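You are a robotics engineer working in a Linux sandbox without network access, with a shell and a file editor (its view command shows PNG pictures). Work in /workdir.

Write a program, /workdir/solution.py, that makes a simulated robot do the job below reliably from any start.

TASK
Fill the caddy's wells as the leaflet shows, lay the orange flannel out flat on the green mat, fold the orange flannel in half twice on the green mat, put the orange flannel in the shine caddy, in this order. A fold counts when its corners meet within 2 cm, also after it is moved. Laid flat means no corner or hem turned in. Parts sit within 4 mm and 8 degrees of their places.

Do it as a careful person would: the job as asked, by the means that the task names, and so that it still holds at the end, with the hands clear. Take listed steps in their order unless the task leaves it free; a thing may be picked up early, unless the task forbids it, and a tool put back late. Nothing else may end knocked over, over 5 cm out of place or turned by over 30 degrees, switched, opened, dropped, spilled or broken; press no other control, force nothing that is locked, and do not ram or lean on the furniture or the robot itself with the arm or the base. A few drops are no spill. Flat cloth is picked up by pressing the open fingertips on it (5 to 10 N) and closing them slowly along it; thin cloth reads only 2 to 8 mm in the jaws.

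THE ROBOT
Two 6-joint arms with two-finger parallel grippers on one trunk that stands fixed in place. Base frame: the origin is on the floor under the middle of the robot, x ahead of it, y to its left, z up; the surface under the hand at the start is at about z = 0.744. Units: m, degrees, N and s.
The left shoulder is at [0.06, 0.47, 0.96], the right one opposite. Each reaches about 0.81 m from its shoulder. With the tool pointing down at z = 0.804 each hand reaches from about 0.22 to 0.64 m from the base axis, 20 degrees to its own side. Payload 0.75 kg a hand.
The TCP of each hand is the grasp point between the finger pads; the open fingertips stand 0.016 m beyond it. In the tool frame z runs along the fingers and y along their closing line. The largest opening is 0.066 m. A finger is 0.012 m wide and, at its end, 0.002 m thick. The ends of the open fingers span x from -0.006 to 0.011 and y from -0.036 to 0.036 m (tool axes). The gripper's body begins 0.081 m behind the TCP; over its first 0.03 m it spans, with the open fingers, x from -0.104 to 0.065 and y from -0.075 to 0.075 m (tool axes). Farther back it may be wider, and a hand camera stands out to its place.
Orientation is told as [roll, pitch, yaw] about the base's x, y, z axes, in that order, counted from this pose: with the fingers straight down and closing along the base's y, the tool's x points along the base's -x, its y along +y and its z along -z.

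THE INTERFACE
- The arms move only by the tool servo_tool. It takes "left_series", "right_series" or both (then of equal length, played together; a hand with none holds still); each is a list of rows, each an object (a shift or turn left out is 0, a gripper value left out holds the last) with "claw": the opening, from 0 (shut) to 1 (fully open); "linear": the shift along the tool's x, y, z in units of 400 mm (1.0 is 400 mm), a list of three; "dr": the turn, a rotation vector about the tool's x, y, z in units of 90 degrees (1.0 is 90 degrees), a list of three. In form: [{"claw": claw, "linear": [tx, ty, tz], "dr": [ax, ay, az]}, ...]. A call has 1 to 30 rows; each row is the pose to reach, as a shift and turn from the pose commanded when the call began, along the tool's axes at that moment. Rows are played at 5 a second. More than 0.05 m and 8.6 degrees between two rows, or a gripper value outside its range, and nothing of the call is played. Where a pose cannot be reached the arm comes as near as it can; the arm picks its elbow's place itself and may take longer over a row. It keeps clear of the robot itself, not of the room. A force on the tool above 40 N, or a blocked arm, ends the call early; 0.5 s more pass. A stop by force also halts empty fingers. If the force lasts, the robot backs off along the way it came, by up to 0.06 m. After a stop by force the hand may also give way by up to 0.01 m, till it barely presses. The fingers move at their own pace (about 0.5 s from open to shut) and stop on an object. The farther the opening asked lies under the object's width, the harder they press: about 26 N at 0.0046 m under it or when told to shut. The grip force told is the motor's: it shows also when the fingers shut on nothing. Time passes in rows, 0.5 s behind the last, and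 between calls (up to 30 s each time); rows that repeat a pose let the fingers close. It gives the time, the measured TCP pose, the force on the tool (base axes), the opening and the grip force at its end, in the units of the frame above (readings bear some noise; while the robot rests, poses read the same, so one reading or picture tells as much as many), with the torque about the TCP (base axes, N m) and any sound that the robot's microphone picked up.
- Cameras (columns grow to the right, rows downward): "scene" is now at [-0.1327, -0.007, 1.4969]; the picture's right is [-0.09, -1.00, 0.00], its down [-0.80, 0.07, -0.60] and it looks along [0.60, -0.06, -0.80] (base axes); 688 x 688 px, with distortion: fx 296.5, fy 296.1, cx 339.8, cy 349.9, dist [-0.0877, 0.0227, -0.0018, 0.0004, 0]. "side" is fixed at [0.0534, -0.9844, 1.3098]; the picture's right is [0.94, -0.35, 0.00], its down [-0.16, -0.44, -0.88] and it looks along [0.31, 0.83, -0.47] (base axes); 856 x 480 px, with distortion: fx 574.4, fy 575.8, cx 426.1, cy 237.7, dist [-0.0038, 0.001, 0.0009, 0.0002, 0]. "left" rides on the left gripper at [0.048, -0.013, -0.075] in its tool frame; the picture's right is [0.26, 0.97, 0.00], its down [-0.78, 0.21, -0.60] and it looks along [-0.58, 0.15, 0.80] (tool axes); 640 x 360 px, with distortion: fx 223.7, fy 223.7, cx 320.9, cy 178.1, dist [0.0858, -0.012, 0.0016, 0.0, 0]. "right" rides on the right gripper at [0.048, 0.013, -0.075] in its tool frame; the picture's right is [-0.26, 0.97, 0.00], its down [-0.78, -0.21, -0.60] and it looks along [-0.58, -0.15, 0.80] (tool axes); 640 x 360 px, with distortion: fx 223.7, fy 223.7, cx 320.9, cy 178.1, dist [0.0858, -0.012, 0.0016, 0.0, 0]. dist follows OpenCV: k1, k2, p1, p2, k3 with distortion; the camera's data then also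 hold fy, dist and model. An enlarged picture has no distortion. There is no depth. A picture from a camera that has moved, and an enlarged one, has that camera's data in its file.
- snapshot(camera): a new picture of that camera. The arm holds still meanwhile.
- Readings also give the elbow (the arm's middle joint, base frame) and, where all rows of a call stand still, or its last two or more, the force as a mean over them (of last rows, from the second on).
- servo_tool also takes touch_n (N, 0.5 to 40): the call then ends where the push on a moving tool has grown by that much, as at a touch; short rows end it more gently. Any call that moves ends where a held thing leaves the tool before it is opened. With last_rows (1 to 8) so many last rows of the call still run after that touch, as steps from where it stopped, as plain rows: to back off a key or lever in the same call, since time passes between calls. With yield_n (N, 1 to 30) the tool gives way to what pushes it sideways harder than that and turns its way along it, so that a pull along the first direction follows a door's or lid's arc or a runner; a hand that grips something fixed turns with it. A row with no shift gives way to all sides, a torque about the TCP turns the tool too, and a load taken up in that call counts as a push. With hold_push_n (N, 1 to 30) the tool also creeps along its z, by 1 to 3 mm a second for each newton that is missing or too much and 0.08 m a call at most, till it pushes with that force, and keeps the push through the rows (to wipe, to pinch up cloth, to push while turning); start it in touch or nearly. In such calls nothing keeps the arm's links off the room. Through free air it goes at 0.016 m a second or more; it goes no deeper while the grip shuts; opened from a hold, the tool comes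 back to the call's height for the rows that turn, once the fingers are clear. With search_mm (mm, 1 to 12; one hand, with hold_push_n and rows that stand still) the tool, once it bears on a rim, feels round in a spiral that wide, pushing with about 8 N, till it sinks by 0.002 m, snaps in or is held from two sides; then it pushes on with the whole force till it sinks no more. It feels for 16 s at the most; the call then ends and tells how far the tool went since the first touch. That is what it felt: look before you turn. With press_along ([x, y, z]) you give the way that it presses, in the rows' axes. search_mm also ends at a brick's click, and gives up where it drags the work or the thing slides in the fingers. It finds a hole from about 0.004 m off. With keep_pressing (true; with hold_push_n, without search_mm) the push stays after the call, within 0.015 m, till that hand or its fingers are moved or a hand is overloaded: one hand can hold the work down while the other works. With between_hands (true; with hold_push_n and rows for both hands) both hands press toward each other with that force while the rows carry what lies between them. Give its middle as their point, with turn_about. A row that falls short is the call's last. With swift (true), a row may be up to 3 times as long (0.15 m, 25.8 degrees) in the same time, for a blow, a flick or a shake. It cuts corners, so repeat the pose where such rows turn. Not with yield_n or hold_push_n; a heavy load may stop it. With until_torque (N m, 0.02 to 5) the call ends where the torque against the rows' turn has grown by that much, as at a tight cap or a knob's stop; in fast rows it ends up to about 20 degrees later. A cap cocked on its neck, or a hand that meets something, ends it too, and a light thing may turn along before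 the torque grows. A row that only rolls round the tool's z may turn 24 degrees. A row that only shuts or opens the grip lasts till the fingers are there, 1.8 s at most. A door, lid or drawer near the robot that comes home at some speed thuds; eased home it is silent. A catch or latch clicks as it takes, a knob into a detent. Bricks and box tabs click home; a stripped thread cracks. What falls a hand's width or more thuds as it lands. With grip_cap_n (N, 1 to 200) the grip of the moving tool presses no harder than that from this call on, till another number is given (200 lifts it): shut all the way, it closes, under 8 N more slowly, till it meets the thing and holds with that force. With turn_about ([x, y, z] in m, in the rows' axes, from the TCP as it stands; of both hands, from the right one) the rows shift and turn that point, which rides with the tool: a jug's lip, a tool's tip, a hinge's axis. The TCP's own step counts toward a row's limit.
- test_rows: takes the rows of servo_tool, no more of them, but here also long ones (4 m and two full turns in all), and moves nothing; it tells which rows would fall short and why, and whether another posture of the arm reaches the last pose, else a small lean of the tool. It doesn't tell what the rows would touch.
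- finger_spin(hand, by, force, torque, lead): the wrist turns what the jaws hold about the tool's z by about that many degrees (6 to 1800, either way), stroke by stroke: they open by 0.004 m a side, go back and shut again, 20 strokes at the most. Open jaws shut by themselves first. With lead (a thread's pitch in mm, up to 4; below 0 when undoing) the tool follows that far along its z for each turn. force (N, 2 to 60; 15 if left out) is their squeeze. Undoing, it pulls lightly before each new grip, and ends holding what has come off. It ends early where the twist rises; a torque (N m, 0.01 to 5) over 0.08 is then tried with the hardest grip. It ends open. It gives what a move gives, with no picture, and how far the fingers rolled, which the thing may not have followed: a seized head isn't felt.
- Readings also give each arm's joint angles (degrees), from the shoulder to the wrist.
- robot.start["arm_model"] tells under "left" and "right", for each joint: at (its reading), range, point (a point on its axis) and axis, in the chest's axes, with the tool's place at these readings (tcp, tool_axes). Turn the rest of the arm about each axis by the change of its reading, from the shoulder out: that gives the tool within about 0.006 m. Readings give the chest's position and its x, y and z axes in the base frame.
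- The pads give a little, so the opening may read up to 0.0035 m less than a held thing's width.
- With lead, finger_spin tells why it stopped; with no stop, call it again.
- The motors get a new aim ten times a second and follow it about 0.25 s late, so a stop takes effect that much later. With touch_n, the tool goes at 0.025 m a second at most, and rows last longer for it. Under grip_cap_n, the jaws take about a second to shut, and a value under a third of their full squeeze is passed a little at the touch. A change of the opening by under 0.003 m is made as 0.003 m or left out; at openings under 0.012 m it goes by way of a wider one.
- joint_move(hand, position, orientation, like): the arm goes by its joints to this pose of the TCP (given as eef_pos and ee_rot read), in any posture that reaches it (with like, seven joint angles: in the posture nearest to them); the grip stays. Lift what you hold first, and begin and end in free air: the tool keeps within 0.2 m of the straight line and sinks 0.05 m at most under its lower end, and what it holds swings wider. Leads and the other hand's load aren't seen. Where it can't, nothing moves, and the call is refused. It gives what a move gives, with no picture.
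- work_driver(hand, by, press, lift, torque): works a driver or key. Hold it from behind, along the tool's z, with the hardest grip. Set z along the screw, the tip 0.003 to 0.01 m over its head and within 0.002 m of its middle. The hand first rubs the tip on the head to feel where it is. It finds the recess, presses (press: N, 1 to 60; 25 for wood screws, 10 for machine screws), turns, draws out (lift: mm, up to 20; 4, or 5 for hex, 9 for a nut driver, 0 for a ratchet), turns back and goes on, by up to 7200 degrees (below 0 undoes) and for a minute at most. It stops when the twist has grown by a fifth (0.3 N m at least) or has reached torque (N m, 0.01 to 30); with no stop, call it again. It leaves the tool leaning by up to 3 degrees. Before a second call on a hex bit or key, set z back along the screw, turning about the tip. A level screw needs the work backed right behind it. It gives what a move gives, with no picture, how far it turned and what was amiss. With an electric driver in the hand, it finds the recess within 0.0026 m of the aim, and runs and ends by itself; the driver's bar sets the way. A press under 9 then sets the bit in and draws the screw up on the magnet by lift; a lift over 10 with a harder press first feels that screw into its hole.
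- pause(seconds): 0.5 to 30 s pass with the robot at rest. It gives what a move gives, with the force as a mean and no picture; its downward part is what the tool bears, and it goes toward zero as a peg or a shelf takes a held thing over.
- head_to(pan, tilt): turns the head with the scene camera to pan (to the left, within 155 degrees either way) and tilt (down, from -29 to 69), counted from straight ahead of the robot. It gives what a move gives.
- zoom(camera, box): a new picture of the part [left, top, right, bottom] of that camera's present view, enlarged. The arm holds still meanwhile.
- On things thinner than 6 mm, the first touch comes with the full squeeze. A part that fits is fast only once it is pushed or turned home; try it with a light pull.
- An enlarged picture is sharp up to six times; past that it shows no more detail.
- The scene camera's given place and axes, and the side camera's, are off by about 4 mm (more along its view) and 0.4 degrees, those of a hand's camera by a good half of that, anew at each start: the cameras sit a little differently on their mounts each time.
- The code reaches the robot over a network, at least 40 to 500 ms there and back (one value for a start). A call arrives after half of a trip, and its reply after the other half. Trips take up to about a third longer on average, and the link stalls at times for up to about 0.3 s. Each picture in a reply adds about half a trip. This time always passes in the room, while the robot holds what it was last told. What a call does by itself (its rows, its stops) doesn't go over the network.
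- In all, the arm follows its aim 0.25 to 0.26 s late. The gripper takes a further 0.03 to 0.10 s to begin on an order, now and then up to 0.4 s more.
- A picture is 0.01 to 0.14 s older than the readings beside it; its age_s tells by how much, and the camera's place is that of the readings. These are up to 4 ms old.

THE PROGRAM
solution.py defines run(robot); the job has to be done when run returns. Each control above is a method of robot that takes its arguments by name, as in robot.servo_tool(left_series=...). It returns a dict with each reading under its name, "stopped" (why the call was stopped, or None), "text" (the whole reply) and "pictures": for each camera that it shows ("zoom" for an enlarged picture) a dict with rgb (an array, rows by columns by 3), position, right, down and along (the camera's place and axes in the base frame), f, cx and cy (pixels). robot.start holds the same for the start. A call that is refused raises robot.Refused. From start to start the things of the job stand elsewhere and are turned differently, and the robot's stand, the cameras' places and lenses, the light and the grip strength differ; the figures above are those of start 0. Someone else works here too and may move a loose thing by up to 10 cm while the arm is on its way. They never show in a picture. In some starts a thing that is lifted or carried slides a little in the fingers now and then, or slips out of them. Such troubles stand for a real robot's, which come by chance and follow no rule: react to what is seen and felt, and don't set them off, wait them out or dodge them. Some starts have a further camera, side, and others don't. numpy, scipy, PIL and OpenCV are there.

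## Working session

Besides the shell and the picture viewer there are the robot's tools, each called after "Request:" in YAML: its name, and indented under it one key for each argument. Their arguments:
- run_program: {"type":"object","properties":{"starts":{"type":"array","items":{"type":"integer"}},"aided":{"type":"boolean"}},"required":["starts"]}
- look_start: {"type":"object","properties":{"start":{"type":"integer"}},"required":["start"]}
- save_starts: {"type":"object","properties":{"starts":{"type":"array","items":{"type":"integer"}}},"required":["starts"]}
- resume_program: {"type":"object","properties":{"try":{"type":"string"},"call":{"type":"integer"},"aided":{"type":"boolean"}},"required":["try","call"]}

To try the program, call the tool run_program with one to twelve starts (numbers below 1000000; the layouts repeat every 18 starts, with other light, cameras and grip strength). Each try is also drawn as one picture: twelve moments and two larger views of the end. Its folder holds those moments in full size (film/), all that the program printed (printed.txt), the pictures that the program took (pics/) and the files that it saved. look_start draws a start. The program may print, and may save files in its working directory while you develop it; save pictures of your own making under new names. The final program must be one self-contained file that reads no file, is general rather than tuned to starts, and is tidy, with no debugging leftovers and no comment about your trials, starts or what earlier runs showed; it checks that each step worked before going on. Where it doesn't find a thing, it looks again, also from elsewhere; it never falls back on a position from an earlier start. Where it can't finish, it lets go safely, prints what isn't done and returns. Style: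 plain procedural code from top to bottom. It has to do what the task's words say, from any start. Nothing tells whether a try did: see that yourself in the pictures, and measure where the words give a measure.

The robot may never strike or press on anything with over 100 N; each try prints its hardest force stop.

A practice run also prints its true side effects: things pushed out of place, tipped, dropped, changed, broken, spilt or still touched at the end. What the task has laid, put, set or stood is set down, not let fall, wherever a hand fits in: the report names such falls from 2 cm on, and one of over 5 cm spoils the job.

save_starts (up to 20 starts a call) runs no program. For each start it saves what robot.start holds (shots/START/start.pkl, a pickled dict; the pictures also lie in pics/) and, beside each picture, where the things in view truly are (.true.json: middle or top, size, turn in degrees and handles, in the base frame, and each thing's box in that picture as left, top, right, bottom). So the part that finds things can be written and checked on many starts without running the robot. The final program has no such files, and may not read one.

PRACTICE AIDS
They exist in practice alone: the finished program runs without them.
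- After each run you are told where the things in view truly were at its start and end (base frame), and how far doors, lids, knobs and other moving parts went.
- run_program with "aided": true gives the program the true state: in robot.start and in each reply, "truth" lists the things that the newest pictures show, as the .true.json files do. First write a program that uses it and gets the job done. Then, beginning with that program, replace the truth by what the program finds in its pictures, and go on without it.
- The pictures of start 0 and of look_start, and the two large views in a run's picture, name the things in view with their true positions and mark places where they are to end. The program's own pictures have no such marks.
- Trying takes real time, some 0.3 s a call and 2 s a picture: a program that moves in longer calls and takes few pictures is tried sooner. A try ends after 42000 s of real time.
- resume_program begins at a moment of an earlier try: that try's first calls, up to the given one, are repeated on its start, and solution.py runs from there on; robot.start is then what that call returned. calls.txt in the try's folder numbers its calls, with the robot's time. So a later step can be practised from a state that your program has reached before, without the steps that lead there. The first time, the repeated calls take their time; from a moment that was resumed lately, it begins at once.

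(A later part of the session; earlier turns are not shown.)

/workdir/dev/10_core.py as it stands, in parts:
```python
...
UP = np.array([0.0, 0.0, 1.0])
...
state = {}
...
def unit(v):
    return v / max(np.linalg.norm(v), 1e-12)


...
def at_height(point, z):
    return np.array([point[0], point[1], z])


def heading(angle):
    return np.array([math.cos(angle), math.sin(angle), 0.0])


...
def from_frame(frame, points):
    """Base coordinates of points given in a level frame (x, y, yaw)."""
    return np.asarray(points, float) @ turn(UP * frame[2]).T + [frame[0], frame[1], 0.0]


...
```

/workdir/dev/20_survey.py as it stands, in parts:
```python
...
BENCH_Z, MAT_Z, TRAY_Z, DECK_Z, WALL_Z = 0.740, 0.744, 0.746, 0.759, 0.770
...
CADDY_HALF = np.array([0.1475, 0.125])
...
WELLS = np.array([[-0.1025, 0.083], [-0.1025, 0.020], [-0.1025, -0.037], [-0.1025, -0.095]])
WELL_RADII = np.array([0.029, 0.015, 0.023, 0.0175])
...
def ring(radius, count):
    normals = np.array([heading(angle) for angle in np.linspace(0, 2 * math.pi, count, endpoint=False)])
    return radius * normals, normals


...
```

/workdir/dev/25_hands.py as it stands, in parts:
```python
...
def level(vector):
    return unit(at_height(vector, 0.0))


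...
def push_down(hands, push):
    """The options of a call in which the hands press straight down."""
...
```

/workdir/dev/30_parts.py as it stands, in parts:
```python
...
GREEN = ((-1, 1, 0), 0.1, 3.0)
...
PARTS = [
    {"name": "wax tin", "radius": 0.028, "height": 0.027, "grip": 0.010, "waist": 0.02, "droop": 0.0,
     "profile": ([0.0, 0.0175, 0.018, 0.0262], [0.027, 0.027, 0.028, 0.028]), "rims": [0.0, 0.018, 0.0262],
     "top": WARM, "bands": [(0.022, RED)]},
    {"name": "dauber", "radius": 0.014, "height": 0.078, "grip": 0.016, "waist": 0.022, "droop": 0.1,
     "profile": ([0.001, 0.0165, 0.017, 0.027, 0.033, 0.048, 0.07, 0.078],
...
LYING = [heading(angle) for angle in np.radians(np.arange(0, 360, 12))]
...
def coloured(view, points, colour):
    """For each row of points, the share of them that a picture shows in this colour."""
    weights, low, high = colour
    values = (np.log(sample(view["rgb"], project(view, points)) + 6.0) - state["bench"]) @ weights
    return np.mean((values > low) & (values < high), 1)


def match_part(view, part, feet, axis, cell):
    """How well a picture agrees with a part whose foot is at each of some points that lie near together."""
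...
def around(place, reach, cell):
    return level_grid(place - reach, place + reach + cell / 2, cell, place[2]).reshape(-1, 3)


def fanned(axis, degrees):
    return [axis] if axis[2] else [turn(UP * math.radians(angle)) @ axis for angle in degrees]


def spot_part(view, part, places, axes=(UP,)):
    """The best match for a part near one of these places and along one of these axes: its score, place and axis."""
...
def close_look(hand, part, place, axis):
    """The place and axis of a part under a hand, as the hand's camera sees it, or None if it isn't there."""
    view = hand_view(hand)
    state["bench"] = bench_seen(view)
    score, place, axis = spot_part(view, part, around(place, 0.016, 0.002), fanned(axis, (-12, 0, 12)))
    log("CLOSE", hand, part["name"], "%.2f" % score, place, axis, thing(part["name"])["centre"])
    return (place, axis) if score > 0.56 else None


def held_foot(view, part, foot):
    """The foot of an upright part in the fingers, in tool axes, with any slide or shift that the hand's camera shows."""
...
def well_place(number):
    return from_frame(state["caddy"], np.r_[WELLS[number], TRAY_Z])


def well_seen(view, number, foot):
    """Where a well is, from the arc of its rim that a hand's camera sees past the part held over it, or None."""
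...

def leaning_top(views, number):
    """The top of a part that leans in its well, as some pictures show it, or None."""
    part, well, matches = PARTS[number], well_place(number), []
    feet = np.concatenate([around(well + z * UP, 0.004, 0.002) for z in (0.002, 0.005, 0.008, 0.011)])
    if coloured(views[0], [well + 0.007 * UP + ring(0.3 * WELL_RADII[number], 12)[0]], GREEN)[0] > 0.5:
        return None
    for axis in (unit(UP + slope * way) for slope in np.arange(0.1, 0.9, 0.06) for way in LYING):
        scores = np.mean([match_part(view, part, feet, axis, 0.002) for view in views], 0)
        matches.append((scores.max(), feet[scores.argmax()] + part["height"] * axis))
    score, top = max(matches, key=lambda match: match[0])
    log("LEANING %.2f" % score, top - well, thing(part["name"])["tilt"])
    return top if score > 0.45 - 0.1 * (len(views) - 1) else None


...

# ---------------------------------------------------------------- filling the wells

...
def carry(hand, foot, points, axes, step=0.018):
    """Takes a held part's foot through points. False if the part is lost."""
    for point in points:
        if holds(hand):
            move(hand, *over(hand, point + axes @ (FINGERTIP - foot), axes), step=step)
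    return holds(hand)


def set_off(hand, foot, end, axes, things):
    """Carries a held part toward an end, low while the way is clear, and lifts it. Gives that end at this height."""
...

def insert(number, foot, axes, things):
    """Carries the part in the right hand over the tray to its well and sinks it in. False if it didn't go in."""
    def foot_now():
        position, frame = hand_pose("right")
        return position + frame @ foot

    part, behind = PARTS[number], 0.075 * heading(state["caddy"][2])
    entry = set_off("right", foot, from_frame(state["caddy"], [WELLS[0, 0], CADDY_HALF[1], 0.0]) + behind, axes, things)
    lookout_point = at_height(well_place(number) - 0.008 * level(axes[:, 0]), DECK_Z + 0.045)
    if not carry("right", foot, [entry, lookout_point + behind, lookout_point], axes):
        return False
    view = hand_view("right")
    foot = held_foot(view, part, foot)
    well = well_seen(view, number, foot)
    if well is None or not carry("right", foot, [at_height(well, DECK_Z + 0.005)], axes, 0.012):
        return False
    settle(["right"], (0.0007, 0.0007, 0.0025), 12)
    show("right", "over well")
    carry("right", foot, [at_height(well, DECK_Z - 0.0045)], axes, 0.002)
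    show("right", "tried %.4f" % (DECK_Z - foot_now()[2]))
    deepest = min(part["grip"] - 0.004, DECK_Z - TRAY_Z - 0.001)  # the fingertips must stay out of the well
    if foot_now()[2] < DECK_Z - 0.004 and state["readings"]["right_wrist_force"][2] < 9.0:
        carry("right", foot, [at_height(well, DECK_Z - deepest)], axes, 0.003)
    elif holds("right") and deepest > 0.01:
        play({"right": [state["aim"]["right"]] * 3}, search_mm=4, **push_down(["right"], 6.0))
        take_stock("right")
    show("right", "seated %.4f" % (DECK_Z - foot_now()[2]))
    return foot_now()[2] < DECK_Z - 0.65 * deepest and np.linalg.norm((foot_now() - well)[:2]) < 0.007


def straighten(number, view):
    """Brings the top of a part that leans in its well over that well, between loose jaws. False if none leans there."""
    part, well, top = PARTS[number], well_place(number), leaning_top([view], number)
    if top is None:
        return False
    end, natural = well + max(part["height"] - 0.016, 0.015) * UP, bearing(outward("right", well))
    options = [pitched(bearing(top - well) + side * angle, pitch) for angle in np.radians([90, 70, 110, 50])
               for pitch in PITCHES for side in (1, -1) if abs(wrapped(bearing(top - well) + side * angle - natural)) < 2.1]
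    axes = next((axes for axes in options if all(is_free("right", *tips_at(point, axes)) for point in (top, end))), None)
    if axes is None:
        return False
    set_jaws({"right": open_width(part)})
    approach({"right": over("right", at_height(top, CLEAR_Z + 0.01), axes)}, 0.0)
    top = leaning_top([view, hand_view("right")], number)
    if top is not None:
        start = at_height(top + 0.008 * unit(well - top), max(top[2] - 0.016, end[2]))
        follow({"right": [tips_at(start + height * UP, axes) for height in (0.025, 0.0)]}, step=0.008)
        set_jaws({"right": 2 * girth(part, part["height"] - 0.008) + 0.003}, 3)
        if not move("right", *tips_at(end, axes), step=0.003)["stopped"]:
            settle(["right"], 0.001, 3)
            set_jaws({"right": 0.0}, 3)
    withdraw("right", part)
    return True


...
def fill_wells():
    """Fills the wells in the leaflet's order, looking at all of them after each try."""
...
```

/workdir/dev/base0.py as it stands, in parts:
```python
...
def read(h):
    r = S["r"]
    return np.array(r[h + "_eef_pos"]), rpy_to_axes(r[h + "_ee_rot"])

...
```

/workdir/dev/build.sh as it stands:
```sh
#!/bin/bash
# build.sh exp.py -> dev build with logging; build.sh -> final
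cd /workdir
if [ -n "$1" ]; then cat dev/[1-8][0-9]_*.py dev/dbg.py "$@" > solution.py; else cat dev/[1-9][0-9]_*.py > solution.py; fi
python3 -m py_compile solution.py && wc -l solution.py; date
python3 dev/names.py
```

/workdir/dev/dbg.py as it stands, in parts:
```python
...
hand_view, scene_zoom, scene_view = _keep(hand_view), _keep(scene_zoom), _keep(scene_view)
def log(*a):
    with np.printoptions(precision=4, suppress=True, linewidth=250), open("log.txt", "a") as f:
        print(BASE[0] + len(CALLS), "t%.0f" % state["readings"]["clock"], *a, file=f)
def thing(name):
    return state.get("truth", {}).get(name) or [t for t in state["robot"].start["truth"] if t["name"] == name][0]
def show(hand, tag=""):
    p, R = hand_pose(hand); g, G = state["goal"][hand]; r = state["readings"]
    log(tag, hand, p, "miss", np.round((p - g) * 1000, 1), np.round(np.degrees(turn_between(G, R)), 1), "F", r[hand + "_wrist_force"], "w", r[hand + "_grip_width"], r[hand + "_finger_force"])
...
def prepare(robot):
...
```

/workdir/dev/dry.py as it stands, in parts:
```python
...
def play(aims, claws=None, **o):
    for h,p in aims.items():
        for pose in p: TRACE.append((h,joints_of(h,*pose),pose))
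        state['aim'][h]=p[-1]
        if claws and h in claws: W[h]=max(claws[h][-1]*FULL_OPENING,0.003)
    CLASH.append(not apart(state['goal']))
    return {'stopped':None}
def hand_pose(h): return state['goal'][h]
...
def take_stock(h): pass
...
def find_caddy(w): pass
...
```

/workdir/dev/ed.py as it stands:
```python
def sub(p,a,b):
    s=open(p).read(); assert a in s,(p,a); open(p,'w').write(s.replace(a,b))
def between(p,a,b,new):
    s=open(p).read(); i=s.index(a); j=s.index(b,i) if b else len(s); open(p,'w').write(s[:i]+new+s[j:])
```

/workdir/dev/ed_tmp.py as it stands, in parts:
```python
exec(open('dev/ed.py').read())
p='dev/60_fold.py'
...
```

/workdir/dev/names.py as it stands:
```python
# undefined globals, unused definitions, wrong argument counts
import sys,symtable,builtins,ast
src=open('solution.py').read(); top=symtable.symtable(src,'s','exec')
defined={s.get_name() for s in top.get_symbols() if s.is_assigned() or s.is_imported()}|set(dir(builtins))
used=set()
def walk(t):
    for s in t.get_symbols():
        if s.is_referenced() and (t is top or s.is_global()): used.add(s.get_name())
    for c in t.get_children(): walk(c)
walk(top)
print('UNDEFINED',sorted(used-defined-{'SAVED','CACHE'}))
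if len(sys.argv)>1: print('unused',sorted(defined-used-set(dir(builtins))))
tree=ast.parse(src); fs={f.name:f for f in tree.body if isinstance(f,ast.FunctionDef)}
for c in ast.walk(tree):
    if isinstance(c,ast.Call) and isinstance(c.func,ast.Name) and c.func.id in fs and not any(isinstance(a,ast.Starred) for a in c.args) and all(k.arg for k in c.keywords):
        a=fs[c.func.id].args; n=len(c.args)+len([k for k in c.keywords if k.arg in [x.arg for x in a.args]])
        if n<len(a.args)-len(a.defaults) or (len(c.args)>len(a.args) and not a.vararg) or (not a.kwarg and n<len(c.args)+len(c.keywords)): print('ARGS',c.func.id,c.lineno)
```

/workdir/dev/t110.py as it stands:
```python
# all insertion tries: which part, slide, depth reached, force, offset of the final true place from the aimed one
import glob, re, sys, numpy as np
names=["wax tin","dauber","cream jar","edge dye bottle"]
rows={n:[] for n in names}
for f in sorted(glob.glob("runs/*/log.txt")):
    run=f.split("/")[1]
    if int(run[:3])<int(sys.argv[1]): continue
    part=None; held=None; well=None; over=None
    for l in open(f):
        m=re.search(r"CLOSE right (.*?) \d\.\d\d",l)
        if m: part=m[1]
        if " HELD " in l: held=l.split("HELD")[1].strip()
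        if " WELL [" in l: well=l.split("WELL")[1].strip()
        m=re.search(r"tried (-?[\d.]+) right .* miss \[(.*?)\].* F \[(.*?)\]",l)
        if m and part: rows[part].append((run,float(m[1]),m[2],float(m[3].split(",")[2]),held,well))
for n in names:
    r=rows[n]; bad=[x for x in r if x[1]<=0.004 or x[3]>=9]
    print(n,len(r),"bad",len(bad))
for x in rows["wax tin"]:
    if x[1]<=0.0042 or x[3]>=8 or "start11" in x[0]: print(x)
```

```bash
cd /workdir && grep -n "DECK_Z\b.*=\|TRAY_Z.*=\|WELL_RADII\s*=\|^WELLS\|^MAT_Z\|^BENCH_Z" dev/20_survey.py | head; python3 dev/t110.py 100 | cut -c1-170; cat dev/t113.py; grep -n "over well\|tried\|seated" runs/119_start11/log.txt | head -12 | cut -c1-200
```

```text
4:BENCH_Z, MAT_Z, TRAY_Z, DECK_Z, WALL_Z = 0.740, 0.744, 0.746, 0.759, 0.770
8:WELLS = np.array([[-0.1025, 0.083], [-0.1025, 0.020], [-0.1025, -0.037], [-0.1025, -0.095]])
9:WELL_RADII = np.array([0.029, 0.015, 0.023, 0.0175])
wax tin 119 bad 16
dauber 111 bad 33
cream jar 107 bad 11
edge dye bottle 107 bad 19
('100_start11', 0.0041, '-1.7 -1.4  0.3', 6.9, '-0.003 0.81 0.70 [-0.9 -0.1 -0. ] 0.0539', '[-0.2771  0.8074  0.    ] 45')
('100_start7', 0.0051, '-1.5 -1.6 -0.6', 8.8, '-0.001 0.84 0.75 [-0.1 -0.3 -0. ] 0.0536', '[0.5579 0.8004 0.    ] 40')
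('100_start9', 0.0023, '2.2 1.3 2.2', 6.6, '0.001 0.89 0.85 [ 0.4 -0.3 -0. ] 0.0545', '[0.0954 0.3189 0.    ] 43')
('101_start11', 0.0063, '-1.7 -1.1 -1.8', 3.1, '0.024 0.84 0.77 [0. 0. 0.] 0.0547', '[-0.1094  0.453   0.    ] 39')
('101_start12', 0.0045, '-0.5  0.8  0. ', 10.1, '-0.002 0.86 0.77 [-0.9  0.   0. ] 0.0536', '[-0.6096  0.1497  0.    ] 44')
('101_start19', 0.0041, ' 0.7 -1.1  0.4', 1.5, '-0.001 0.84 0.83 [-0.4 -0.4  0. ] 0.054', '[-0.3467  0.4868  0.    ] 46')
('101_start5', 0.004, '-0.2  0.8  0.5', 2.5, '0.009 0.84 0.68 [ 2.5 -0.3 -0. ] 0.0542', '[-0.3071  0.326   0.    ] 43')
('107_start11', 0.0036, '1.3 1.1 0.9', 3.8, '0.000 0.87 0.76 [ 0.2 -0.5  0. ] 0.0541', '[-0.3131  0.5052  0.    ] 44')
('107_start11', 0.0033, '-0.8 -0.1  1.2', 8.0, '0.005 0.83 0.73 [0.4 0.7 0. ] 0.0541', '[-0.283  0.622  0.   ] 43')
('107_start11', 0.0041, '-1.2 -0.2  0.4', 8.9, '-0.001 0.89 0.78 [-0.2 -0.2  0. ] 0.0537', '[-0.3237  0.7322  0.    ] 47')
('109_start35', 0.0047, '-0.7 -0.7 -0.2', 8.0, '0.000 0.83 0.79 [-0.2 -0.3 -0. ] 0.0538', '[0.6078 0.4667 0.    ] 47')
('110_start22', 0.0037, '-0.6  0.2  0.8', 7.0, '-0.001 0.70 0.73 [-1.6  0.1 -0. ] 0.0542', '[-0.3742  0.4211  0.    ] 46')
('110_start22', 0.0042, ' 1.1 -0.4  0.3', 3.0, '-0.001 0.78 0.75 [-1.4 -0.6  0. ] 0.0532', '[-0.2674  0.5535  0.    ] 46')
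('110_start9', 0.0028, '1.5 0.6 1.7', 5.1, '0.004 0.85 0.81 [ 0.9 -0.1 -0. ] 0.0546', '[0.0265 0.2446 0.    ] 47')
('110_start9', 0.0022, '0.8 1.5 2.3', 7.4, '0.001 0.86 0.84 [ 0.4 -0.3 -0. ] 0.0545', '[0.0188 0.4622 0.    ] 45')
('111_start1', 0.0036, '2.  0.1 0.9', 2.5, '-0.001 0.80 0.81 [-1. -0.  0.] 0.0541', '[-0.1729  0.3338  0.    ] 48')
('111_start12', 0.005, ' 0.3 -0.7 -0.5', 13.1, '-0.001 0.87 0.81 [-0.6 -0.1 -0. ] 0.0541', '[-0.7621  0.3023  0.    ] 43')
('111_start31', 0.0034, '-1.4 -0.6  1.1', 11.9, '0.002 0.80 0.79 [ 0.7 -0.2 -0. ] 0.0536', '[-0.2086  0.1645  0.    ] 44')
('111_start31', 0.0038, '-0.   0.5  0.7', 2.1, '0.007 0.82 0.80 [ 0.9 -0.1 -0. ] 0.0544', '[-0.0978  0.2144  0.    ] 44')
('111_start31', 0.0042, '-2.1 -0.5  0.3', 7.9, '0.006 0.80 0.77 [ 0.9 -0.1  0. ] 0.0536', '[-0.34    0.0732  0.    ] 46')
('111_start35', 0.0042, '-1.  -0.   0.3', 7.7, '0.000 0.81 0.78 [-0.1  0.2 -0. ] 0.0538', '[0.4652 0.391  0.    ] 47')
('119_start11', 0.0038, '-0.7 -1.6  0.7', 7.5, '0.000 0.86 0.77 [ 0.2 -0.2  0. ] 0.0542', '[-0.3544  0.735   0.    ] 46')
('119_start11', 0.0023, '-0.8 -1.3  2.2', 10.3, '0.004 0.82 0.74 [ 0.9 -0.2 -0. ] 0.0541', '[-0.3877  0.5103  0.    ] 44')
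('119_start11', 0.0023, '-0.9 -0.7  2.2', 11.2, '-0.001 0.87 0.77 [ 0.1 -0.5 -0. ] 0.0541', '[-0.4151  0.4449  0.    ] 44')
('119_start11', 0.0021, '1.5 0.9 2.5', 12.8, '0.006 0.83 0.70 [ 1.2 -0.6  0. ] 0.0539', '[-0.1478  0.6779  0.    ] 43')
# per attempt: corners by layer in the packet's frame (n2 toward the fold-2 hem, n1 toward the open side), relative to L1. t113.py tags runs...
exec(open('dev/load.py').read())
def log(*a): pass
def light(run):
    calls,views,st=pickle.load(open(run+'/log.pkl','rb'))
    fs=[f for f in sorted(glob.glob(run+'/pics/*.png'),key=lambda f:int(os.path.basename(f).split('_')[0])) if not os.path.basename(f).startswith('000')]
    fs=fs[len(fs)-len(views):]
    return calls,[dict({k:x for k,x in v.items() if isinstance(k,str) and k!='colours'},call=n,file=f) for (n,v),f in zip(views,fs)],st
def rgb(v): return dict(v,rgb=np.array(Image.open(v['file']).convert('RGB')))
def remap(v):
    T=v['truth']['orange flannel']; m=np.array(T['centre']); m[2]=CLOTH_Z
    return describe(map_flannel(rgb(v),m-.2,m+.2))
def attempts(views):
    """lists of (order of own corners L1..L4, views)"""
    out=[]; last=None
    for v in views:
        t=v.get('tag','')
        if t.startswith('look round'): last=v
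        elif t:
            if last is not None and ('taut' in t or 'first_fold' in t):
                c0=np.array(last['truth']['orange flannel']['own_corners'])
                far=np.argsort(-c0[:,0]); A=far[:2][np.argsort(c0[far[:2],1])]; B=far[2:][np.argsort(c0[far[2:],1])]
                out.append(([A[0],B[0],B[1],A[1]],[last])); last=None
            if out and last is None: out[-1][1].append(v)
    return out
def corners(v,st,o): return np.array(v['truth']['orange flannel']['own_corners'])[o]+np.r_[st['mat'][:2]-v['truth']['green mat']['top'][:2],0]
def mx(c,n=3): return 1000*max(np.linalg.norm((a-b)[:n]) for a in c for b in c)
if sys.argv[0].endswith('t113.py'):
  tags=sys.argv[1].split(',')
  for run in sys.argv[2:]:
    calls,views,st=light(run); state.update(st)
    for n,(o,vs) in enumerate(attempts(views)):
      for v in vs:
        if not any(v['tag'][5:].startswith(t) for t in tags): continue
        f=remap(v); c=corners(v,st,o)
        k=np.linalg.norm(f['box']-c.mean(0),axis=1).argmin(); b=f['box']
        n2=level(b[k]-b[(k+1)%4]); n1=np.cross(UP,n2); R=np.array([n2,n1,UP]).T
        rel=lambda p:'(%3.0f %3.0f %2.0f)'%tuple(1000*(p-c[0])@R)
        print('%3d.%d %-8s'%(num(run),n,v['tag'][5:13]),'z%.0f'%(1000*c[0,2]-744),*[rel(p) for p in c[1:]],'max %2.0f xy %2.0f'%(mx(c),mx(c,2)),'top',rel(top_corner(f,k,.007))[1:8],'box',rel(b[k])[1:8],'gap %.0f'%(1000*f['gaps'][k]))
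15:51 t68 over well right [ 0.329  -0.2203  0.7899] miss [0.2 0.4 0.5] [-0.   0.1  0.2] F [5.7, 5.0, -4.6] w 0.0542 30.6
16:52 t70 tried 0.0038 right [ 0.328  -0.2222  0.7806] miss [-0.7 -1.6  0.7] [-0.3  0.   0.3] F [-0.4, -2.1, 7.5] w 0.0542 30.2
17:52 t70 seated 0.0038 right [ 0.328  -0.2222  0.7806] miss [-0.7 -1.6  0.7] [-0.3  0.   0.3] F [-0.4, -2.1, 7.5] w 0.0542 30.2
28:92 t120 over well right [ 0.3278 -0.2218  0.7874] miss [ 0.4  0.3 -0.3] [-0.1 -0.1 -0. ] F [6.2, 5.3, -5.6] w 0.0541 29.6
29:93 t122 tried 0.0023 right [ 0.3266 -0.2233  0.7805] miss [-0.8 -1.3  2.2] [-0.1 -0.1 -0.1] F [-3.2, -3.1, 10.3] w 0.0541 30.4
30:93 t122 seated 0.0023 right [ 0.3266 -0.2233  0.7805] miss [-0.8 -1.3  2.2] [-0.1 -0.1 -0.1] F [-3.2, -3.1, 10.3] w 0.0541 30.4
41:131 t170 over well right [ 0.3278 -0.2212  0.79  ] miss [0.1 0.1 2.2] [ 0.1 -0.2  0.2] F [6.5, 3.7, -5.3] w 0.0541 30.2
42:132 t172 tried 0.0023 right [ 0.3268 -0.222   0.7805] miss [-0.9 -0.7  2.2] [-0.3  0.   0.2] F [-1.9, -3.1, 11.2] w 0.0541 30.0
43:132 t172 seated 0.0023 right [ 0.3268 -0.222   0.7805] miss [-0.9 -0.7  2.2] [-0.3  0.   0.2] F [-1.9, -3.1, 11.2] w 0.0541 30.0
54:171 t221 over well right [ 0.3274 -0.2213  0.7884] miss [-0.1  0.2  1. ] [ 0.1 -0.1  0.1] F [-4.5, -3.5, 2.3] w 0.0539 30.2
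55:172 t223 tried 0.0021 right [ 0.329  -0.2205  0.7803] miss [1.5 0.9 2.5] [ 0.4 -0.4 -0. ] F [-0.5, -0.5, 12.8] w 0.0539 29.5
56:172 t223 seated 0.0021 right [ 0.329  -0.2205  0.7803] miss [1.5 0.9 2.5] [ 0.4 -0.4 -0. ] F [-0.5, -0.5, 12.8] w 0.0539 29.5
```

```bash
cd /workdir && cat > /tmp/p.py <<'E'
exec(open('dev/ed.py').read())
p='dev/30_parts.py'
between(p,'def insert(number','def straighten(','''def foot_now(foot):
    position, axes = hand_pose("right")
    return position + axes @ foot


def line_up(foot, point, axes):
    """Lowers the held part's foot to a point again and again, aiming off by what it missed. Gives that allowance.

    Friction in the joints puts each descent off in the same way."""
    allowance = 0.003 * UP
    for _ in range(6):
        carry("right", foot, [point + allowance + 0.01 * UP], axes, 0.012)
        held = carry("right", foot, [point + allowance], axes, 0.002)
        miss = foot_now(foot) - point
        log("LINE UP", np.round(1000 * miss, 1))
        if not held or np.linalg.norm(miss / (0.0005, 0.0005, 0.0015)) < 1:
            break
        allowance = allowance - 0.9 * miss
    return allowance


def insert(number, foot, axes, things):
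    """Carries the part in the right hand over the tray to its well and sinks it in. False if it didn't go in."""
    part, behind = PARTS[number], 0.075 * heading(state["caddy"][2])
    entry = set_off("right", foot, from_frame(state["caddy"], [WELLS[0, 0], CADDY_HALF[1], 0.0]) + behind, axes, things)
    lookout_point = at_height(well_place(number) - 0.008 * level(axes[:, 0]), DECK_Z + 0.045)
    if not carry("right", foot, [entry, lookout_point + behind, lookout_point], axes):
        return False
    view = hand_view("right")
    foot = held_foot(view, part, foot)
    well = well_seen(view, number, foot)
    if well is None:
        return False
    mouth = at_height(well, DECK_Z) + line_up(foot, at_height(well, DECK_Z + 0.003), axes)
    show("right", "over well")
    if not carry("right", foot, [mouth - 0.0045 * UP], axes, 0.002):
        return False
    show("right", "tried %.4f" % (DECK_Z - foot_now(foot)[2])); log("OFF", np.round(1000 * (foot_now(foot) - well), 1))
    deepest = min(part["grip"] - 0.004, DECK_Z - TRAY_Z - 0.001)  # the fingertips must stay out of the well
    if foot_now(foot)[2] < DECK_Z - 0.0035 and state["readings"]["right_wrist_force"][2] < 9.0:
        carry("right", foot, [mouth - deepest * UP], axes, 0.003)
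    elif deepest > 0.01:
        play({"right": [state["aim"]["right"]] * 3}, search_mm=4, **push_down(["right"], 6.0))
        take_stock("right")
    show("right", "seated %.4f" % (DECK_Z - foot_now(foot)[2]))
    return foot_now(foot)[2] < DECK_Z - 0.65 * deepest and np.linalg.norm((foot_now(foot) - well)[:2]) < 0.007


''')
between(p,'def leaning_top(','# ---------------------------------------------------------------- filling','''def is_empty(view, number):
    """Whether a picture shows the green floor of a well."""
    return coloured(view, [well_place(number) + 0.007 * UP + ring(0.3 * WELL_RADII[number], 12)[0]], GREEN)[0] > 0.5


def leaning_top(views, number):
    """The top of a part that leans in its well, as some pictures show it, or None."""
    part, well, matches = PARTS[number], well_place(number), []
    feet = np.concatenate([around(well + z * UP, 0.004, 0.002) for z in (0.002, 0.005, 0.008, 0.011)])
    if is_empty(views[0], number):
        return None
    for axis in (unit(UP + slope * way) for slope in np.arange(0.1, 0.9, 0.06) for way in LYING):
        scores = np.mean([match_part(view, part, feet, axis, 0.002) for view in views], 0)
        matches.append((scores.max(), feet[scores.argmax()] + part["height"] * axis))
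    score, top = max(matches, key=lambda match: match[0])
    on_deck = np.mean([match_part(view, part, around(at_height(top, DECK_Z), 0.016, 0.002), UP, 0.002) for view in views], 0)
    log("LEANING %.2f %.2f" % (score, on_deck.max()), top - well, thing(part["name"])["tilt"])
    return top if score > max(0.45 - 0.1 * (len(views) - 1), on_deck.max()) else None


def look_at_wells():
    """Finds the caddy and notes which wells hold their parts. The hands must be out of the way. Gives the picture."""
    view = find_caddy([k for k in range(4) if k not in state["filled"]])
    matches = [spot_part(view, part, around(well_place(k), 0.006, 0.002)) for k, part in enumerate(PARTS)]
    state["filled"] = [k for k, (score, place, _) in enumerate(matches)
                       if score > 0.41 and np.linalg.norm(place - well_place(k)) < 0.0065 and not is_empty(view, k)]
    log("WELLS", state["filled"], [("%.2f" % m[0], np.round(1000 * (m[1] - well_place(k))[:2])) for k, m in enumerate(matches)])
    return view


''')
sub(p,'max(part["height"] - 0.016, 0.015) * UP','max(part["height"] - 0.016, 0.019) * UP')
sub(p,'''    score, place, axis = spot_part(view, part, around(place, 0.016, 0.002), fanned(axis, (-12, 0, 12)))
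    log("CLOSE", hand, part["name"], "%.2f" % score, place, axis, thing(part["name"])["centre"])
    return (place, axis) if score > 0.56 else None''','''    score, found, axis = spot_part(view, part, around(place, 0.016, 0.002), fanned(axis, (-12, 0, 12)))
    log("CLOSE", hand, part["name"], "%.2f" % score, found, axis, thing(part["name"])["centre"])
    return (found, axis) if score > (0.45 if np.linalg.norm(found - place) < 0.005 else 0.56) else None''')
E
python3 /tmp/p.py && cat > dev/e59.py <<'E'

def REDO(attempt): return False

@guarded
def run(robot):
    prepare(robot)
    fill_wells()
E
dev/build.sh dev/_cache.py dev/e59.py && python3 dev/names.py
```

```text
2727 solution.py
UNDEFINED []
UNDEFINED []
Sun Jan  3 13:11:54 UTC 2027
```

Request:
run_program:
  starts: [11,31,22,9,14,35]
  aided: true

```text
start 11: the program ran to its end; ended at 347 s after 263 calls; force stops 0; side effects: none; picture: runs/120_start11/film.png
truly, at the start (base frame, m): wax tin middle [0.306, 0.321, 0.753], turned -24.0 degrees; dauber middle [0.272, 0.21, 0.779], turned -115.0 degrees; cream jar middle [0.415, 0.285, 0.764], turned -65.0 degrees; edge dye bottle middle [0.326, 0.234, 0.777], turned -170.0 degrees; orange flannel middle [0.534, 0.423, 0.756], its own corners [[0.554, 0.404, 0.741], [0.522, 0.324, 0.761], [0.565, 0.345, 0.751], [0.458, 0.468, 0.741]], 29% lying open; green mat top [0.445, 0.015, 0.744], turned -90.0 degrees; caddy top [0.475, -0.31, 0.746], turned -90.0 degrees; steel shank middle [0.38, 0.623, 0.76], turned 0.0 degrees
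truly, at the end (base frame, m): wax tin middle [0.334, -0.229, 0.759], turned -1.0 degrees; dauber middle [0.334, -0.294, 0.785], turned -133.0 degrees; cream jar middle [0.335, -0.349, 0.77], turned -113.0 degrees; edge dye bottle middle [0.335, -0.407, 0.783], turned 178.0 degrees; orange flannel middle [0.534, 0.423, 0.756], its own corners [[0.554, 0.404, 0.741], [0.522, 0.324, 0.761], [0.565, 0.345, 0.751], [0.458, 0.468, 0.741]], 29% lying open; green mat top [0.445, 0.015, 0.744], turned -90.0 degrees; caddy top [0.478, -0.312, 0.746], turned -90.0 degrees; rubber top piece middle [0.344, 0.685, 0.762], turned 0.0 degrees; steel shank middle [0.38, 0.623, 0.76], turned 0.0 degrees; dark heel lift middle [0.344, 0.773, 0.761], turned 0.0 degrees; cork filler middle [0.447, 0.686, 0.76], turned 0.0 degrees; heel dowel middle [0.473, 0.625, 0.769], turned 0.0 degrees; dark heel lift middle [0.444, 0.773, 0.761], turned 0.0 degrees; heel dowel middle [0.518, 0.625, 0.769], turned 0.0 degrees; toe half middle [0.478, -0.748, 0.761], turned 0.0 degrees; parts board middle [0.445, 0.765, 0.756], turned -90.0 degrees

start 31: the program ran to its end; ended at 361 s after 251 calls; force stops 0; side effects: none; picture: runs/120_start31/film.png
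truly, at the start (base frame, m): wax tin middle [0.392, 0.175, 0.753], turned -165.0 degrees; dauber middle [0.297, 0.221, 0.779], turned -165.0 degrees; cream jar middle [0.405, 0.387, 0.764], turned 174.0 degrees; edge dye bottle middle [0.305, 0.151, 0.777], turned 132.0 degrees; orange flannel middle [0.583, 0.25, 0.759], its own corners [[0.606, 0.224, 0.741], [0.567, 0.163, 0.763], [0.607, 0.157, 0.741], [0.512, 0.289, 0.741]], 28% lying open; green mat top [0.445, -0.085, 0.744], turned -90.0 degrees; caddy top [0.475, -0.41, 0.746], turned -90.0 degrees; heel dowel middle [0.472, 0.525, 0.769], turned 0.0 degrees; heel dowel middle [0.517, 0.525, 0.769], turned 0.0 degrees; steel shank middle [0.38, 0.523, 0.76], turned 0.0 degrees; cork filler middle [0.447, 0.586, 0.76], turned 0.0 degrees; rubber top piece middle [0.344, 0.585, 0.762], turned 0.0 degrees; toe plate middle [0.541, 0.585, 0.761], turned 0.0 degrees; shine caddy middle [0.435, -0.41, 0.756], turned -90.0 degrees
truly, at the end (base frame, m): wax tin middle [0.333, -0.328, 0.759], turned 132.0 degrees; dauber middle [0.332, -0.391, 0.785], turned -163.0 degrees; cream jar middle [0.331, -0.448, 0.77], turned 6.0 degrees; edge dye bottle middle [0.332, -0.504, 0.783], turned -8.0 degrees; orange flannel middle [0.583, 0.25, 0.759], its own corners [[0.606, 0.224, 0.741], [0.567, 0.163, 0.763], [0.607, 0.157, 0.741], [0.512, 0.289, 0.741]], 28% lying open; green mat top [0.445, -0.085, 0.744], turned -90.0 degrees; caddy top [0.475, -0.41, 0.746], turned -90.0 degrees; rubber top piece middle [0.344, 0.585, 0.762], turned 0.0 degrees; dark heel lift middle [0.344, 0.673, 0.761], turned 0.0 degrees; steel shank middle [0.38, 0.523, 0.76], turned 0.0 degrees; cork filler middle [0.447, 0.586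, 0.76], turned 0.0 degrees; dark heel lift middle [0.444, 0.673, 0.761], turned 0.0 degrees; parts board middle [0.445, 0.665, 0.756], turned -90.0 degrees; heel dowel middle [0.472, 0.525, 0.769], turned 0.0 degrees; leather sole middle [0.445, 0.773, 0.768], turned 0.0 degrees; heel dowel middle [0.517, 0.525, 0.769], turned 0.0 degrees

start 22: the program ran to its end; ended at 378 s after 284 calls; force stops 0; side effects: none; picture: runs/120_start22/film.png
truly, at the start (base frame, m): wax tin middle [0.343, 0.172, 0.753], turned 34.0 degrees; dauber middle [0.35, 0.304, 0.779], turned 171.0 degrees; cream jar middle [0.47, 0.357, 0.764], turned -118.0 degrees; edge dye bottle middle [0.453, 0.156, 0.777], turned -59.0 degrees; orange flannel middle [0.635, 0.193, 0.757], its own corners [[0.657, 0.172, 0.741], [0.649, 0.104, 0.758], [0.65, 0.091, 0.761], [0.579, 0.271, 0.741]], 29% lying open; green mat top [0.495, -0.135, 0.744], turned -90.0 degrees; caddy top [0.525, -0.46, 0.746], turned -90.0 degrees; steel shank middle [0.43, 0.473, 0.76], turned 0.0 degrees; heel dowel middle [0.522, 0.475, 0.769], turned 0.0 degrees; heel dowel middle [0.567, 0.475, 0.769], turned 0.0 degrees; rubber top piece middle [0.394, 0.535, 0.762], turned 0.0 degrees; cork filler middle [0.497, 0.536, 0.76], turned 0.0 degrees
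truly, at the end (base frame, m): wax tin middle [0.387, -0.376, 0.759], turned -14.0 degrees; dauber middle [0.383, -0.439, 0.785], turned 153.0 degrees; cream jar middle [0.384, -0.495, 0.77], turned 68.0 degrees; edge dye bottle middle [0.384, -0.554, 0.783], turned 166.0 degrees; orange flannel middle [0.635, 0.193, 0.757], its own corners [[0.657, 0.172, 0.741], [0.649, 0.104, 0.758], [0.65, 0.091, 0.761], [0.579, 0.271, 0.741]], 29% lying open; green mat top [0.495, -0.135, 0.744], turned -90.0 degrees; caddy top [0.528, -0.46, 0.746], turned -90.0 degrees; dark heel lift middle [0.394, 0.623, 0.761], turned 0.0 degrees; rubber top piece middle [0.394, 0.535, 0.762], turned 0.0 degrees; steel shank middle [0.43, 0.473, 0.76], turned 0.0 degrees; dark heel lift middle [0.494, 0.623, 0.761], turned 0.0 degrees; cork filler middle [0.497, 0.536, 0.76], turned 0.0 degrees; leather sole middle [0.495, 0.723, 0.768], turned 0.0 degrees; parts board middle [0.495, 0.615, 0.756], turned -90.0 degrees; shine caddy middle [0.488, -0.459, 0.756], turned -90.0 degrees; heel dowel middle [0.522, 0.475, 0.769], turned 0.0 degrees

start 9: the program ran to its end; ended at 375 s after 267 calls; force stops 0; side effects: none; picture: runs/120_start9/film.png
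truly, at the start (base frame, m): wax tin middle [0.348, 0.399, 0.753], turned 103.0 degrees; dauber middle [0.3, 0.301, 0.779], turned 110.0 degrees; cream jar middle [0.374, 0.479, 0.764], turned -29.0 degrees; edge dye bottle middle [0.424, 0.316, 0.777], turned 65.0 degrees; orange flannel middle [0.589, 0.411, 0.756], its own corners [[0.614, 0.402, 0.741], [0.597, 0.319, 0.741], [0.643, 0.329, 0.742], [0.491, 0.436, 0.741]], 34% lying open; green mat top [0.445, 0.065, 0.744], turned -90.0 degrees; caddy top [0.475, -0.26, 0.746], turned -90.0 degrees; shine caddy middle [0.435, -0.26, 0.756], turned -90.0 degrees; steel shank middle [0.38, 0.673, 0.76], turned 0.0 degrees; heel dowel middle [0.473, 0.675, 0.769], turned 0.0 degrees; heel dowel middle [0.518, 0.675, 0.769], turned 0.0 degrees; rubber top piece middle [0.344, 0.735, 0.762], turned 0.0 degrees
truly, at the end (base frame, m): wax tin middle [0.331, -0.176, 0.759], turned 3.0 degrees; dauber middle [0.332, -0.241, 0.785], turned 94.0 degrees; cream jar middle [0.332, -0.297, 0.77], turned -102.0 degrees; edge dye bottle middle [0.332, -0.355, 0.783], turned 49.0 degrees; orange flannel middle [0.589, 0.411, 0.756], its own corners [[0.614, 0.402, 0.741], [0.597, 0.319, 0.741], [0.643, 0.329, 0.742], [0.491, 0.436, 0.741]], 34% lying open; green mat top [0.445, 0.065, 0.744], turned -90.0 degrees; caddy top [0.475, -0.26, 0.746], turned -90.0 degrees; steel shank middle [0.38, 0.673, 0.76], turned 0.0 degrees; rubber top piece middle [0.344, 0.735, 0.762], turned 0.0 degrees; heel dowel middle [0.473, 0.675, 0.769], turned 0.0 degrees; cork filler middle [0.447, 0.736, 0.76], turned 0.0 degrees; dark heel lift middle [0.344, 0.823, 0.761], turned 0.0 degrees; toe half middle [0.478, -0.698, 0.761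], turned 0.0 degrees; heel dowel middle [0.518, 0.675, 0.769], turned 0.0 degrees; toe half middle [0.477, -0.782, 0.761], turned 0.0 degrees; dark heel lift middle [0.444, 0.823, 0.761], turned 0.0 degrees

start 14: the program ran to its end; ended at 374 s after 241 calls; force stops 0; side effects: none; picture: runs/120_start14/film.png
truly, at the start (base frame, m): wax tin middle [0.238, 0.553, 0.753], turned 164.0 degrees; dauber middle [0.225, 0.315, 0.779], turned -136.0 degrees; cream jar middle [0.325, 0.525, 0.764], turned -42.0 degrees; edge dye bottle middle [0.285, 0.388, 0.777], turned -92.0 degrees; orange flannel middle [0.476, 0.44, 0.755], its own corners [[0.515, 0.427, 0.741], [0.477, 0.344, 0.741], [0.482, 0.336, 0.743], [0.403, 0.479, 0.742]], 37% lying open; green mat top [0.345, 0.065, 0.744], turned -90.0 degrees; caddy top [0.375, -0.26, 0.746], turned -90.0 degrees; shine caddy middle [0.335, -0.26, 0.756], turned -90.0 degrees; leaflet middle [0.627, -0.01, 0.873], turned -94.0 degrees; heel dowel middle [0.372, 0.675, 0.769], turned 0.0 degrees; heel dowel middle [0.417, 0.675, 0.769], turned 0.0 degrees; steel shank middle [0.28, 0.673, 0.76], turned 0.0 degrees; cork filler middle [0.347, 0.736, 0.76], turned 0.0 degrees
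truly, at the end (base frame, m): wax tin middle [0.231, -0.179, 0.759], turned -15.0 degrees; dauber middle [0.232, -0.241, 0.785], turned -121.0 degrees; cream jar middle [0.232, -0.3, 0.77], turned 130.0 degrees; edge dye bottle middle [0.232, -0.358, 0.783], turned -59.0 degrees; orange flannel middle [0.476, 0.44, 0.755], its own corners [[0.515, 0.427, 0.741], [0.477, 0.344, 0.741], [0.482, 0.336, 0.743], [0.403, 0.479, 0.742]], 37% lying open; green mat top [0.345, 0.065, 0.744], turned -90.0 degrees; caddy top [0.374, -0.262, 0.746], turned -90.0 degrees; steel shank middle [0.28, 0.673, 0.76], turned 0.0 degrees; heel dowel middle [0.372, 0.675, 0.769], turned 0.0 degrees; rubber top piece middle [0.244, 0.735, 0.762], turned 0.0 degrees; toe half middle [0.378, -0.698, 0.761], turned 0.0 degrees; heel dowel middle [0.417, 0.675, 0.769], turned 0.0 degrees; cork filler middle [0.347, 0.736, 0.76], turned 0.0 degrees; toe half middle [0.378, -0.782, 0.761], turned 0.0 degrees; toe plate middle [0.441, 0.735, 0.761], turned 0.0 degrees; dark heel lift middle [0.244, 0.823, 0.761], turned 0.0 degrees

start 35: the program ran to its end; ended at 341 s after 254 calls; force stops 0; side effects: none; picture: runs/120_start35/film.png
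truly, at the start (base frame, m): wax tin middle [0.442, 0.344, 0.753], turned -144.0 degrees; dauber middle [0.472, 0.154, 0.779], turned -143.0 degrees; cream jar middle [0.358, 0.198, 0.764], turned -116.0 degrees; edge dye bottle middle [0.357, 0.264, 0.777], turned 8.0 degrees; orange flannel middle [0.558, 0.2, 0.756], its own corners [[0.594, 0.169, 0.741], [0.555, 0.093, 0.741], [0.59, 0.123, 0.757], [0.467, 0.304, 0.741]], 32% lying open; green mat top [0.495, -0.135, 0.744], turned -90.0 degrees; caddy top [0.525, -0.46, 0.746], turned -90.0 degrees; steel shank middle [0.43, 0.473, 0.76], turned 0.0 degrees; heel dowel middle [0.523, 0.475, 0.769], turned 0.0 degrees; heel dowel middle [0.568, 0.475, 0.769], turned 0.0 degrees; rubber top piece middle [0.394, 0.535, 0.762], turned 0.0 degrees; cork filler middle [0.497, 0.536, 0.76], turned 0.0 degrees
truly, at the end (base frame, m): wax tin middle [0.383, -0.377, 0.759], turned 138.0 degrees; dauber middle [0.381, -0.44, 0.785], turned 24.0 degrees; cream jar middle [0.382, -0.497, 0.77], turned 119.0 degrees; edge dye bottle middle [0.383, -0.555, 0.783], turned -138.0 degrees; orange flannel middle [0.558, 0.2, 0.756], its own corners [[0.594, 0.169, 0.741], [0.555, 0.093, 0.741], [0.59, 0.123, 0.757], [0.467, 0.304, 0.741]], 32% lying open; green mat top [0.495, -0.135, 0.744], turned -90.0 degrees; caddy top [0.525, -0.46, 0.746], turned -90.0 degrees; dark heel lift middle [0.394, 0.623, 0.761], turned 0.0 degrees; rubber top piece middle [0.394, 0.535, 0.762], turned 0.0 degrees; steel shank middle [0.43, 0.473, 0.76], turned 0.0 degrees; dark heel lift middle [0.494, 0.623, 0.761], turned 0.0 degrees; leather sole middle [0.495, 0.723, 0.768], turned 0.0 degrees; cork filler middle [0.497, 0.536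, 0.76], turned 0.0 degrees; parts board middle [0.495, 0.615, 0.756], turned -90.0 degrees; shine caddy middle [0.485, -0.46, 0.756], turned -90.0 degrees; heel dowel middle [0.523, 0.475, 0.769], turned 0.0 degrees
```

```bash
cd /workdir && cat > dev/t122.py <<'E'
import sys,re,glob
for f in sorted(glob.glob('runs/%s_start*/log.txt'%sys.argv[1])):
    s=''
    for l in open(f):
        m=re.search(r"CLOSE right (.*?) \d\.\d\d",l)
        if m: part=m[1][:4]
        if 'LINE UP' in l: s+=' '+re.sub(r'\s+',' ',l.split('LINE UP')[1].strip())
        m=re.search(r"tried (-?[\d.]+) right .* F \[(.*?)\]",l)
        if m: F=m[2].split(',')[2]
        if ' OFF ' in l: off=re.sub(r'\s+',' ',l.split('OFF')[1].strip())
        m=re.search(r"seated (-?[\d.]+)",l)
        if m: print(f.split('start')[1][:2],part,s,'=>',off,'F',F,m[1]); s=''
E
python3 dev/t122.py 120; grep -h "LEANING\|Traceback" runs/120_*/log.txt
```

```text
11 wax   [-0.9 -2. -0.1] [0.7 0.9 0.4] [-0.7 -0.2 -0.1] [1.3 1. 0.2] [-0. -0.8 -0.6] [-0.1 0.6 -0.5] => [-0.9 -0.3 8.3] F  3.2 0.0047
11 daub  [-1.6 -1.5 1.7] [0.6 0.1 1. ] [ 0.3 -0.6 -0.6] [-0. -0.5 -0.2] [-0.1 -0. 0.6] => [-0.2 -0.1 9.2] F  2.8 0.0104
11 crea  [-3.7 -0.7 -0. ] [-0.2 -0.7 -0.5] [-0.4 -0.1 -0. ] => [-0.2 0. 9.2] F  3.2 0.0112
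11 edge  [-2.7 0.2 0.7] [-0.5 -0.3 -0.2] [-0.5 -0.6 0.3] [ 0.4 -0.5 0.3] [0.1 0.5 0.1] [-1.1 0.1 -0.6] => [-1.2 0.2 8.3] F  2.9 0.0117
14 wax   [-0.4 -0.6 0.9] [-0.1 -0.2 1.2] => [ 0. -0.4 9.4] F  3.1 0.0046
14 daub  [-2.9 -1.9 0.9] [0.7 0.2 0.4] [-0.9 -0.4 -0.4] [ 2.1 0.3 -0.5] [-1. -1.7 0.2] [0.7 2.3 0.6] => [-1.4 1.3 12. ] F  13.5 0.0131
14 crea  [-2.1 -1.7 1. ] [-0.6 0.5 0.1] [ 0.6 -0.8 -0.2] [0.8 0.4 0.5] [-0.7 -0.1 -0.8] [-0.5 0.4 0.6] => [-0.3 0.5 9.7] F  4.1 0.0114
14 edge  [-4.5 0.4 2.1] [0.4 0. 0.5] => [ 0.3 -0.1 8.5] F  2.9 0.0121
22 wax   [-1.5 -0.1 0.5] [0.3 0.8 1.3] [-1.1 0.7 -0. ] [2. 0. 0.6] [-0.7 -1. 0.1] [3.3 1.9 0.9] => [ 2.9 1.9 13.1] F  16.6 -0.0001
22 wax   [-1.4 -1. -0.3] [-0.6 -0.1 0.1] [ 0.4 0.9 -0.1] [-0.2 0.2 -0.4] => [-0.9 0.2 8.6] F  3.6 0.0068
22 daub  [-1.1 -0.3 0.7] [ 0.7 -0.4 -0.2] [-0. -0.8 0.3] [-0.1 0.2 -0.8] => [-0.9 0.4 8.1] F  3.1 0.0112
22 crea  [-1.6 -1.9 1.8] [-0.1 0.4 0.1] => [-0.4 0.5 8.4] F  2.3 0.0111
22 edge  [-4.3 -1.4 -0.2] [ 0.9 -0.1 -0.1] [-2.3 0.8 -0.4] [1.4 0.1 1.1] [ 0.5 0.3 -0.8] [-1. 0.7 0. ] => [-2.1 -0.1 7.9] F  2.7 0.0126
31 wax   [-4.4 -1.7 1.1] [ 1.3 0.9 -1. ] [-3.1 -1.8 -0.9] [1.9 1.2 1.5] [-0.4 0.1 -0.3] => [0.3 0.4 8.5] F  6.9 0.0046
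31 daub  [-3.5 -0.9 1.1] [ 0.6 -1.1 -0.2] [-0.4 1. -1.8] [-0.7 -1.1 -0.2] [0.4 0.3 0.8] [0.2 0.5 1.1] => [-1. -0.5 7.5] F  2.9 0.0125
31 crea  [-1.6 -1.7 -1.3] [0.7 0. 0.4] [-1. 0.2 0.8] [ 0.5 0.5 -0.2] [-0.9 0.5 -1. ] [ 0.6 -0.5 0.6] => [-0.5 -0.1 8.5] F  2.7 0.0112
31 edge  [-2.7 -0.5 0.4] [ 1. -0.3 0.7] [-0.7 -0.3 -0.1] [-0.4 0.1 -1. ] [ 0.2 -0.4 0.8] [ 0.2 -0.7 -0.1] => [-0.8 0.1 8. ] F  2.8 0.0119
35 wax   [-4.2 0.3 -0.6] [-0.1 0.7 -0.3] [-0.2 -0.5 0.1] => [ 0.3 -0.5 7.9] F  3.4 0.0060
35 daub  [-2.8 -0.3 0.7] [-0.8 -0. -0.2] [ 0.4 -0. 0.6] => [ 0.9 -0. 8.3] F  3.4 0.0110
35 crea  [-4.4 -1.5 0.8] [-0.3 -0.3 -0.8] [ 1.2 2. -0.5] [-0.5 -0.5 -1.1] [ 0.6 -0.7 1.2] [-1.2 0.4 0.5] => [-0.5 0.1 8.5] F  2.2 0.0125
35 edge  [ 0.7 -1. 3.1] [ 0.3 0.9 -1. ] [-0.3 0.8 0.9] [ 0.7 -0.7 -1. ] [ 0. -0.6 -0.2] [-1.2 -0.1 1.1] => [-0.8 -0.3 8. ] F  2.2 0.0119
9/ wax   [ 0.9 -0.5 1.7] [-0.5 -0.5 -1. ] [0.7 0.2 1.4] [-0.3 0.1 -0.8] => [-0.5 0.1 8. ] F  3.2 0.0071
9/ daub  [-0.9 -1.2 0.5] [ 0.5 -0.4 1.1] [-0.6 -1.4 -1.3] [1.3 1.8 0.5] [-1.3 -0.1 0.4] [ 0.5 -0.9 -0. ] => [-0.3 -1.8 7.8] F  3.3 0.0131
9/ crea  [ 0.5 -0.2 1.2] [-0.5 -1.2 -0.3] [ 0.2 -0.2 0.5] => [-0. -0.5 8. ] F  1.7 0.0118
9/ edge  [-2.2 1. 0.5] [-0.4 0.4 0.9] [0.9 0.2 0.2] [-0.7 -1.7 -0.4] [-0.3 1. -0.3] [-0.2 1. -0.3] => [ 0.2 -0.6 9.1] F  2.5 0.0111
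```

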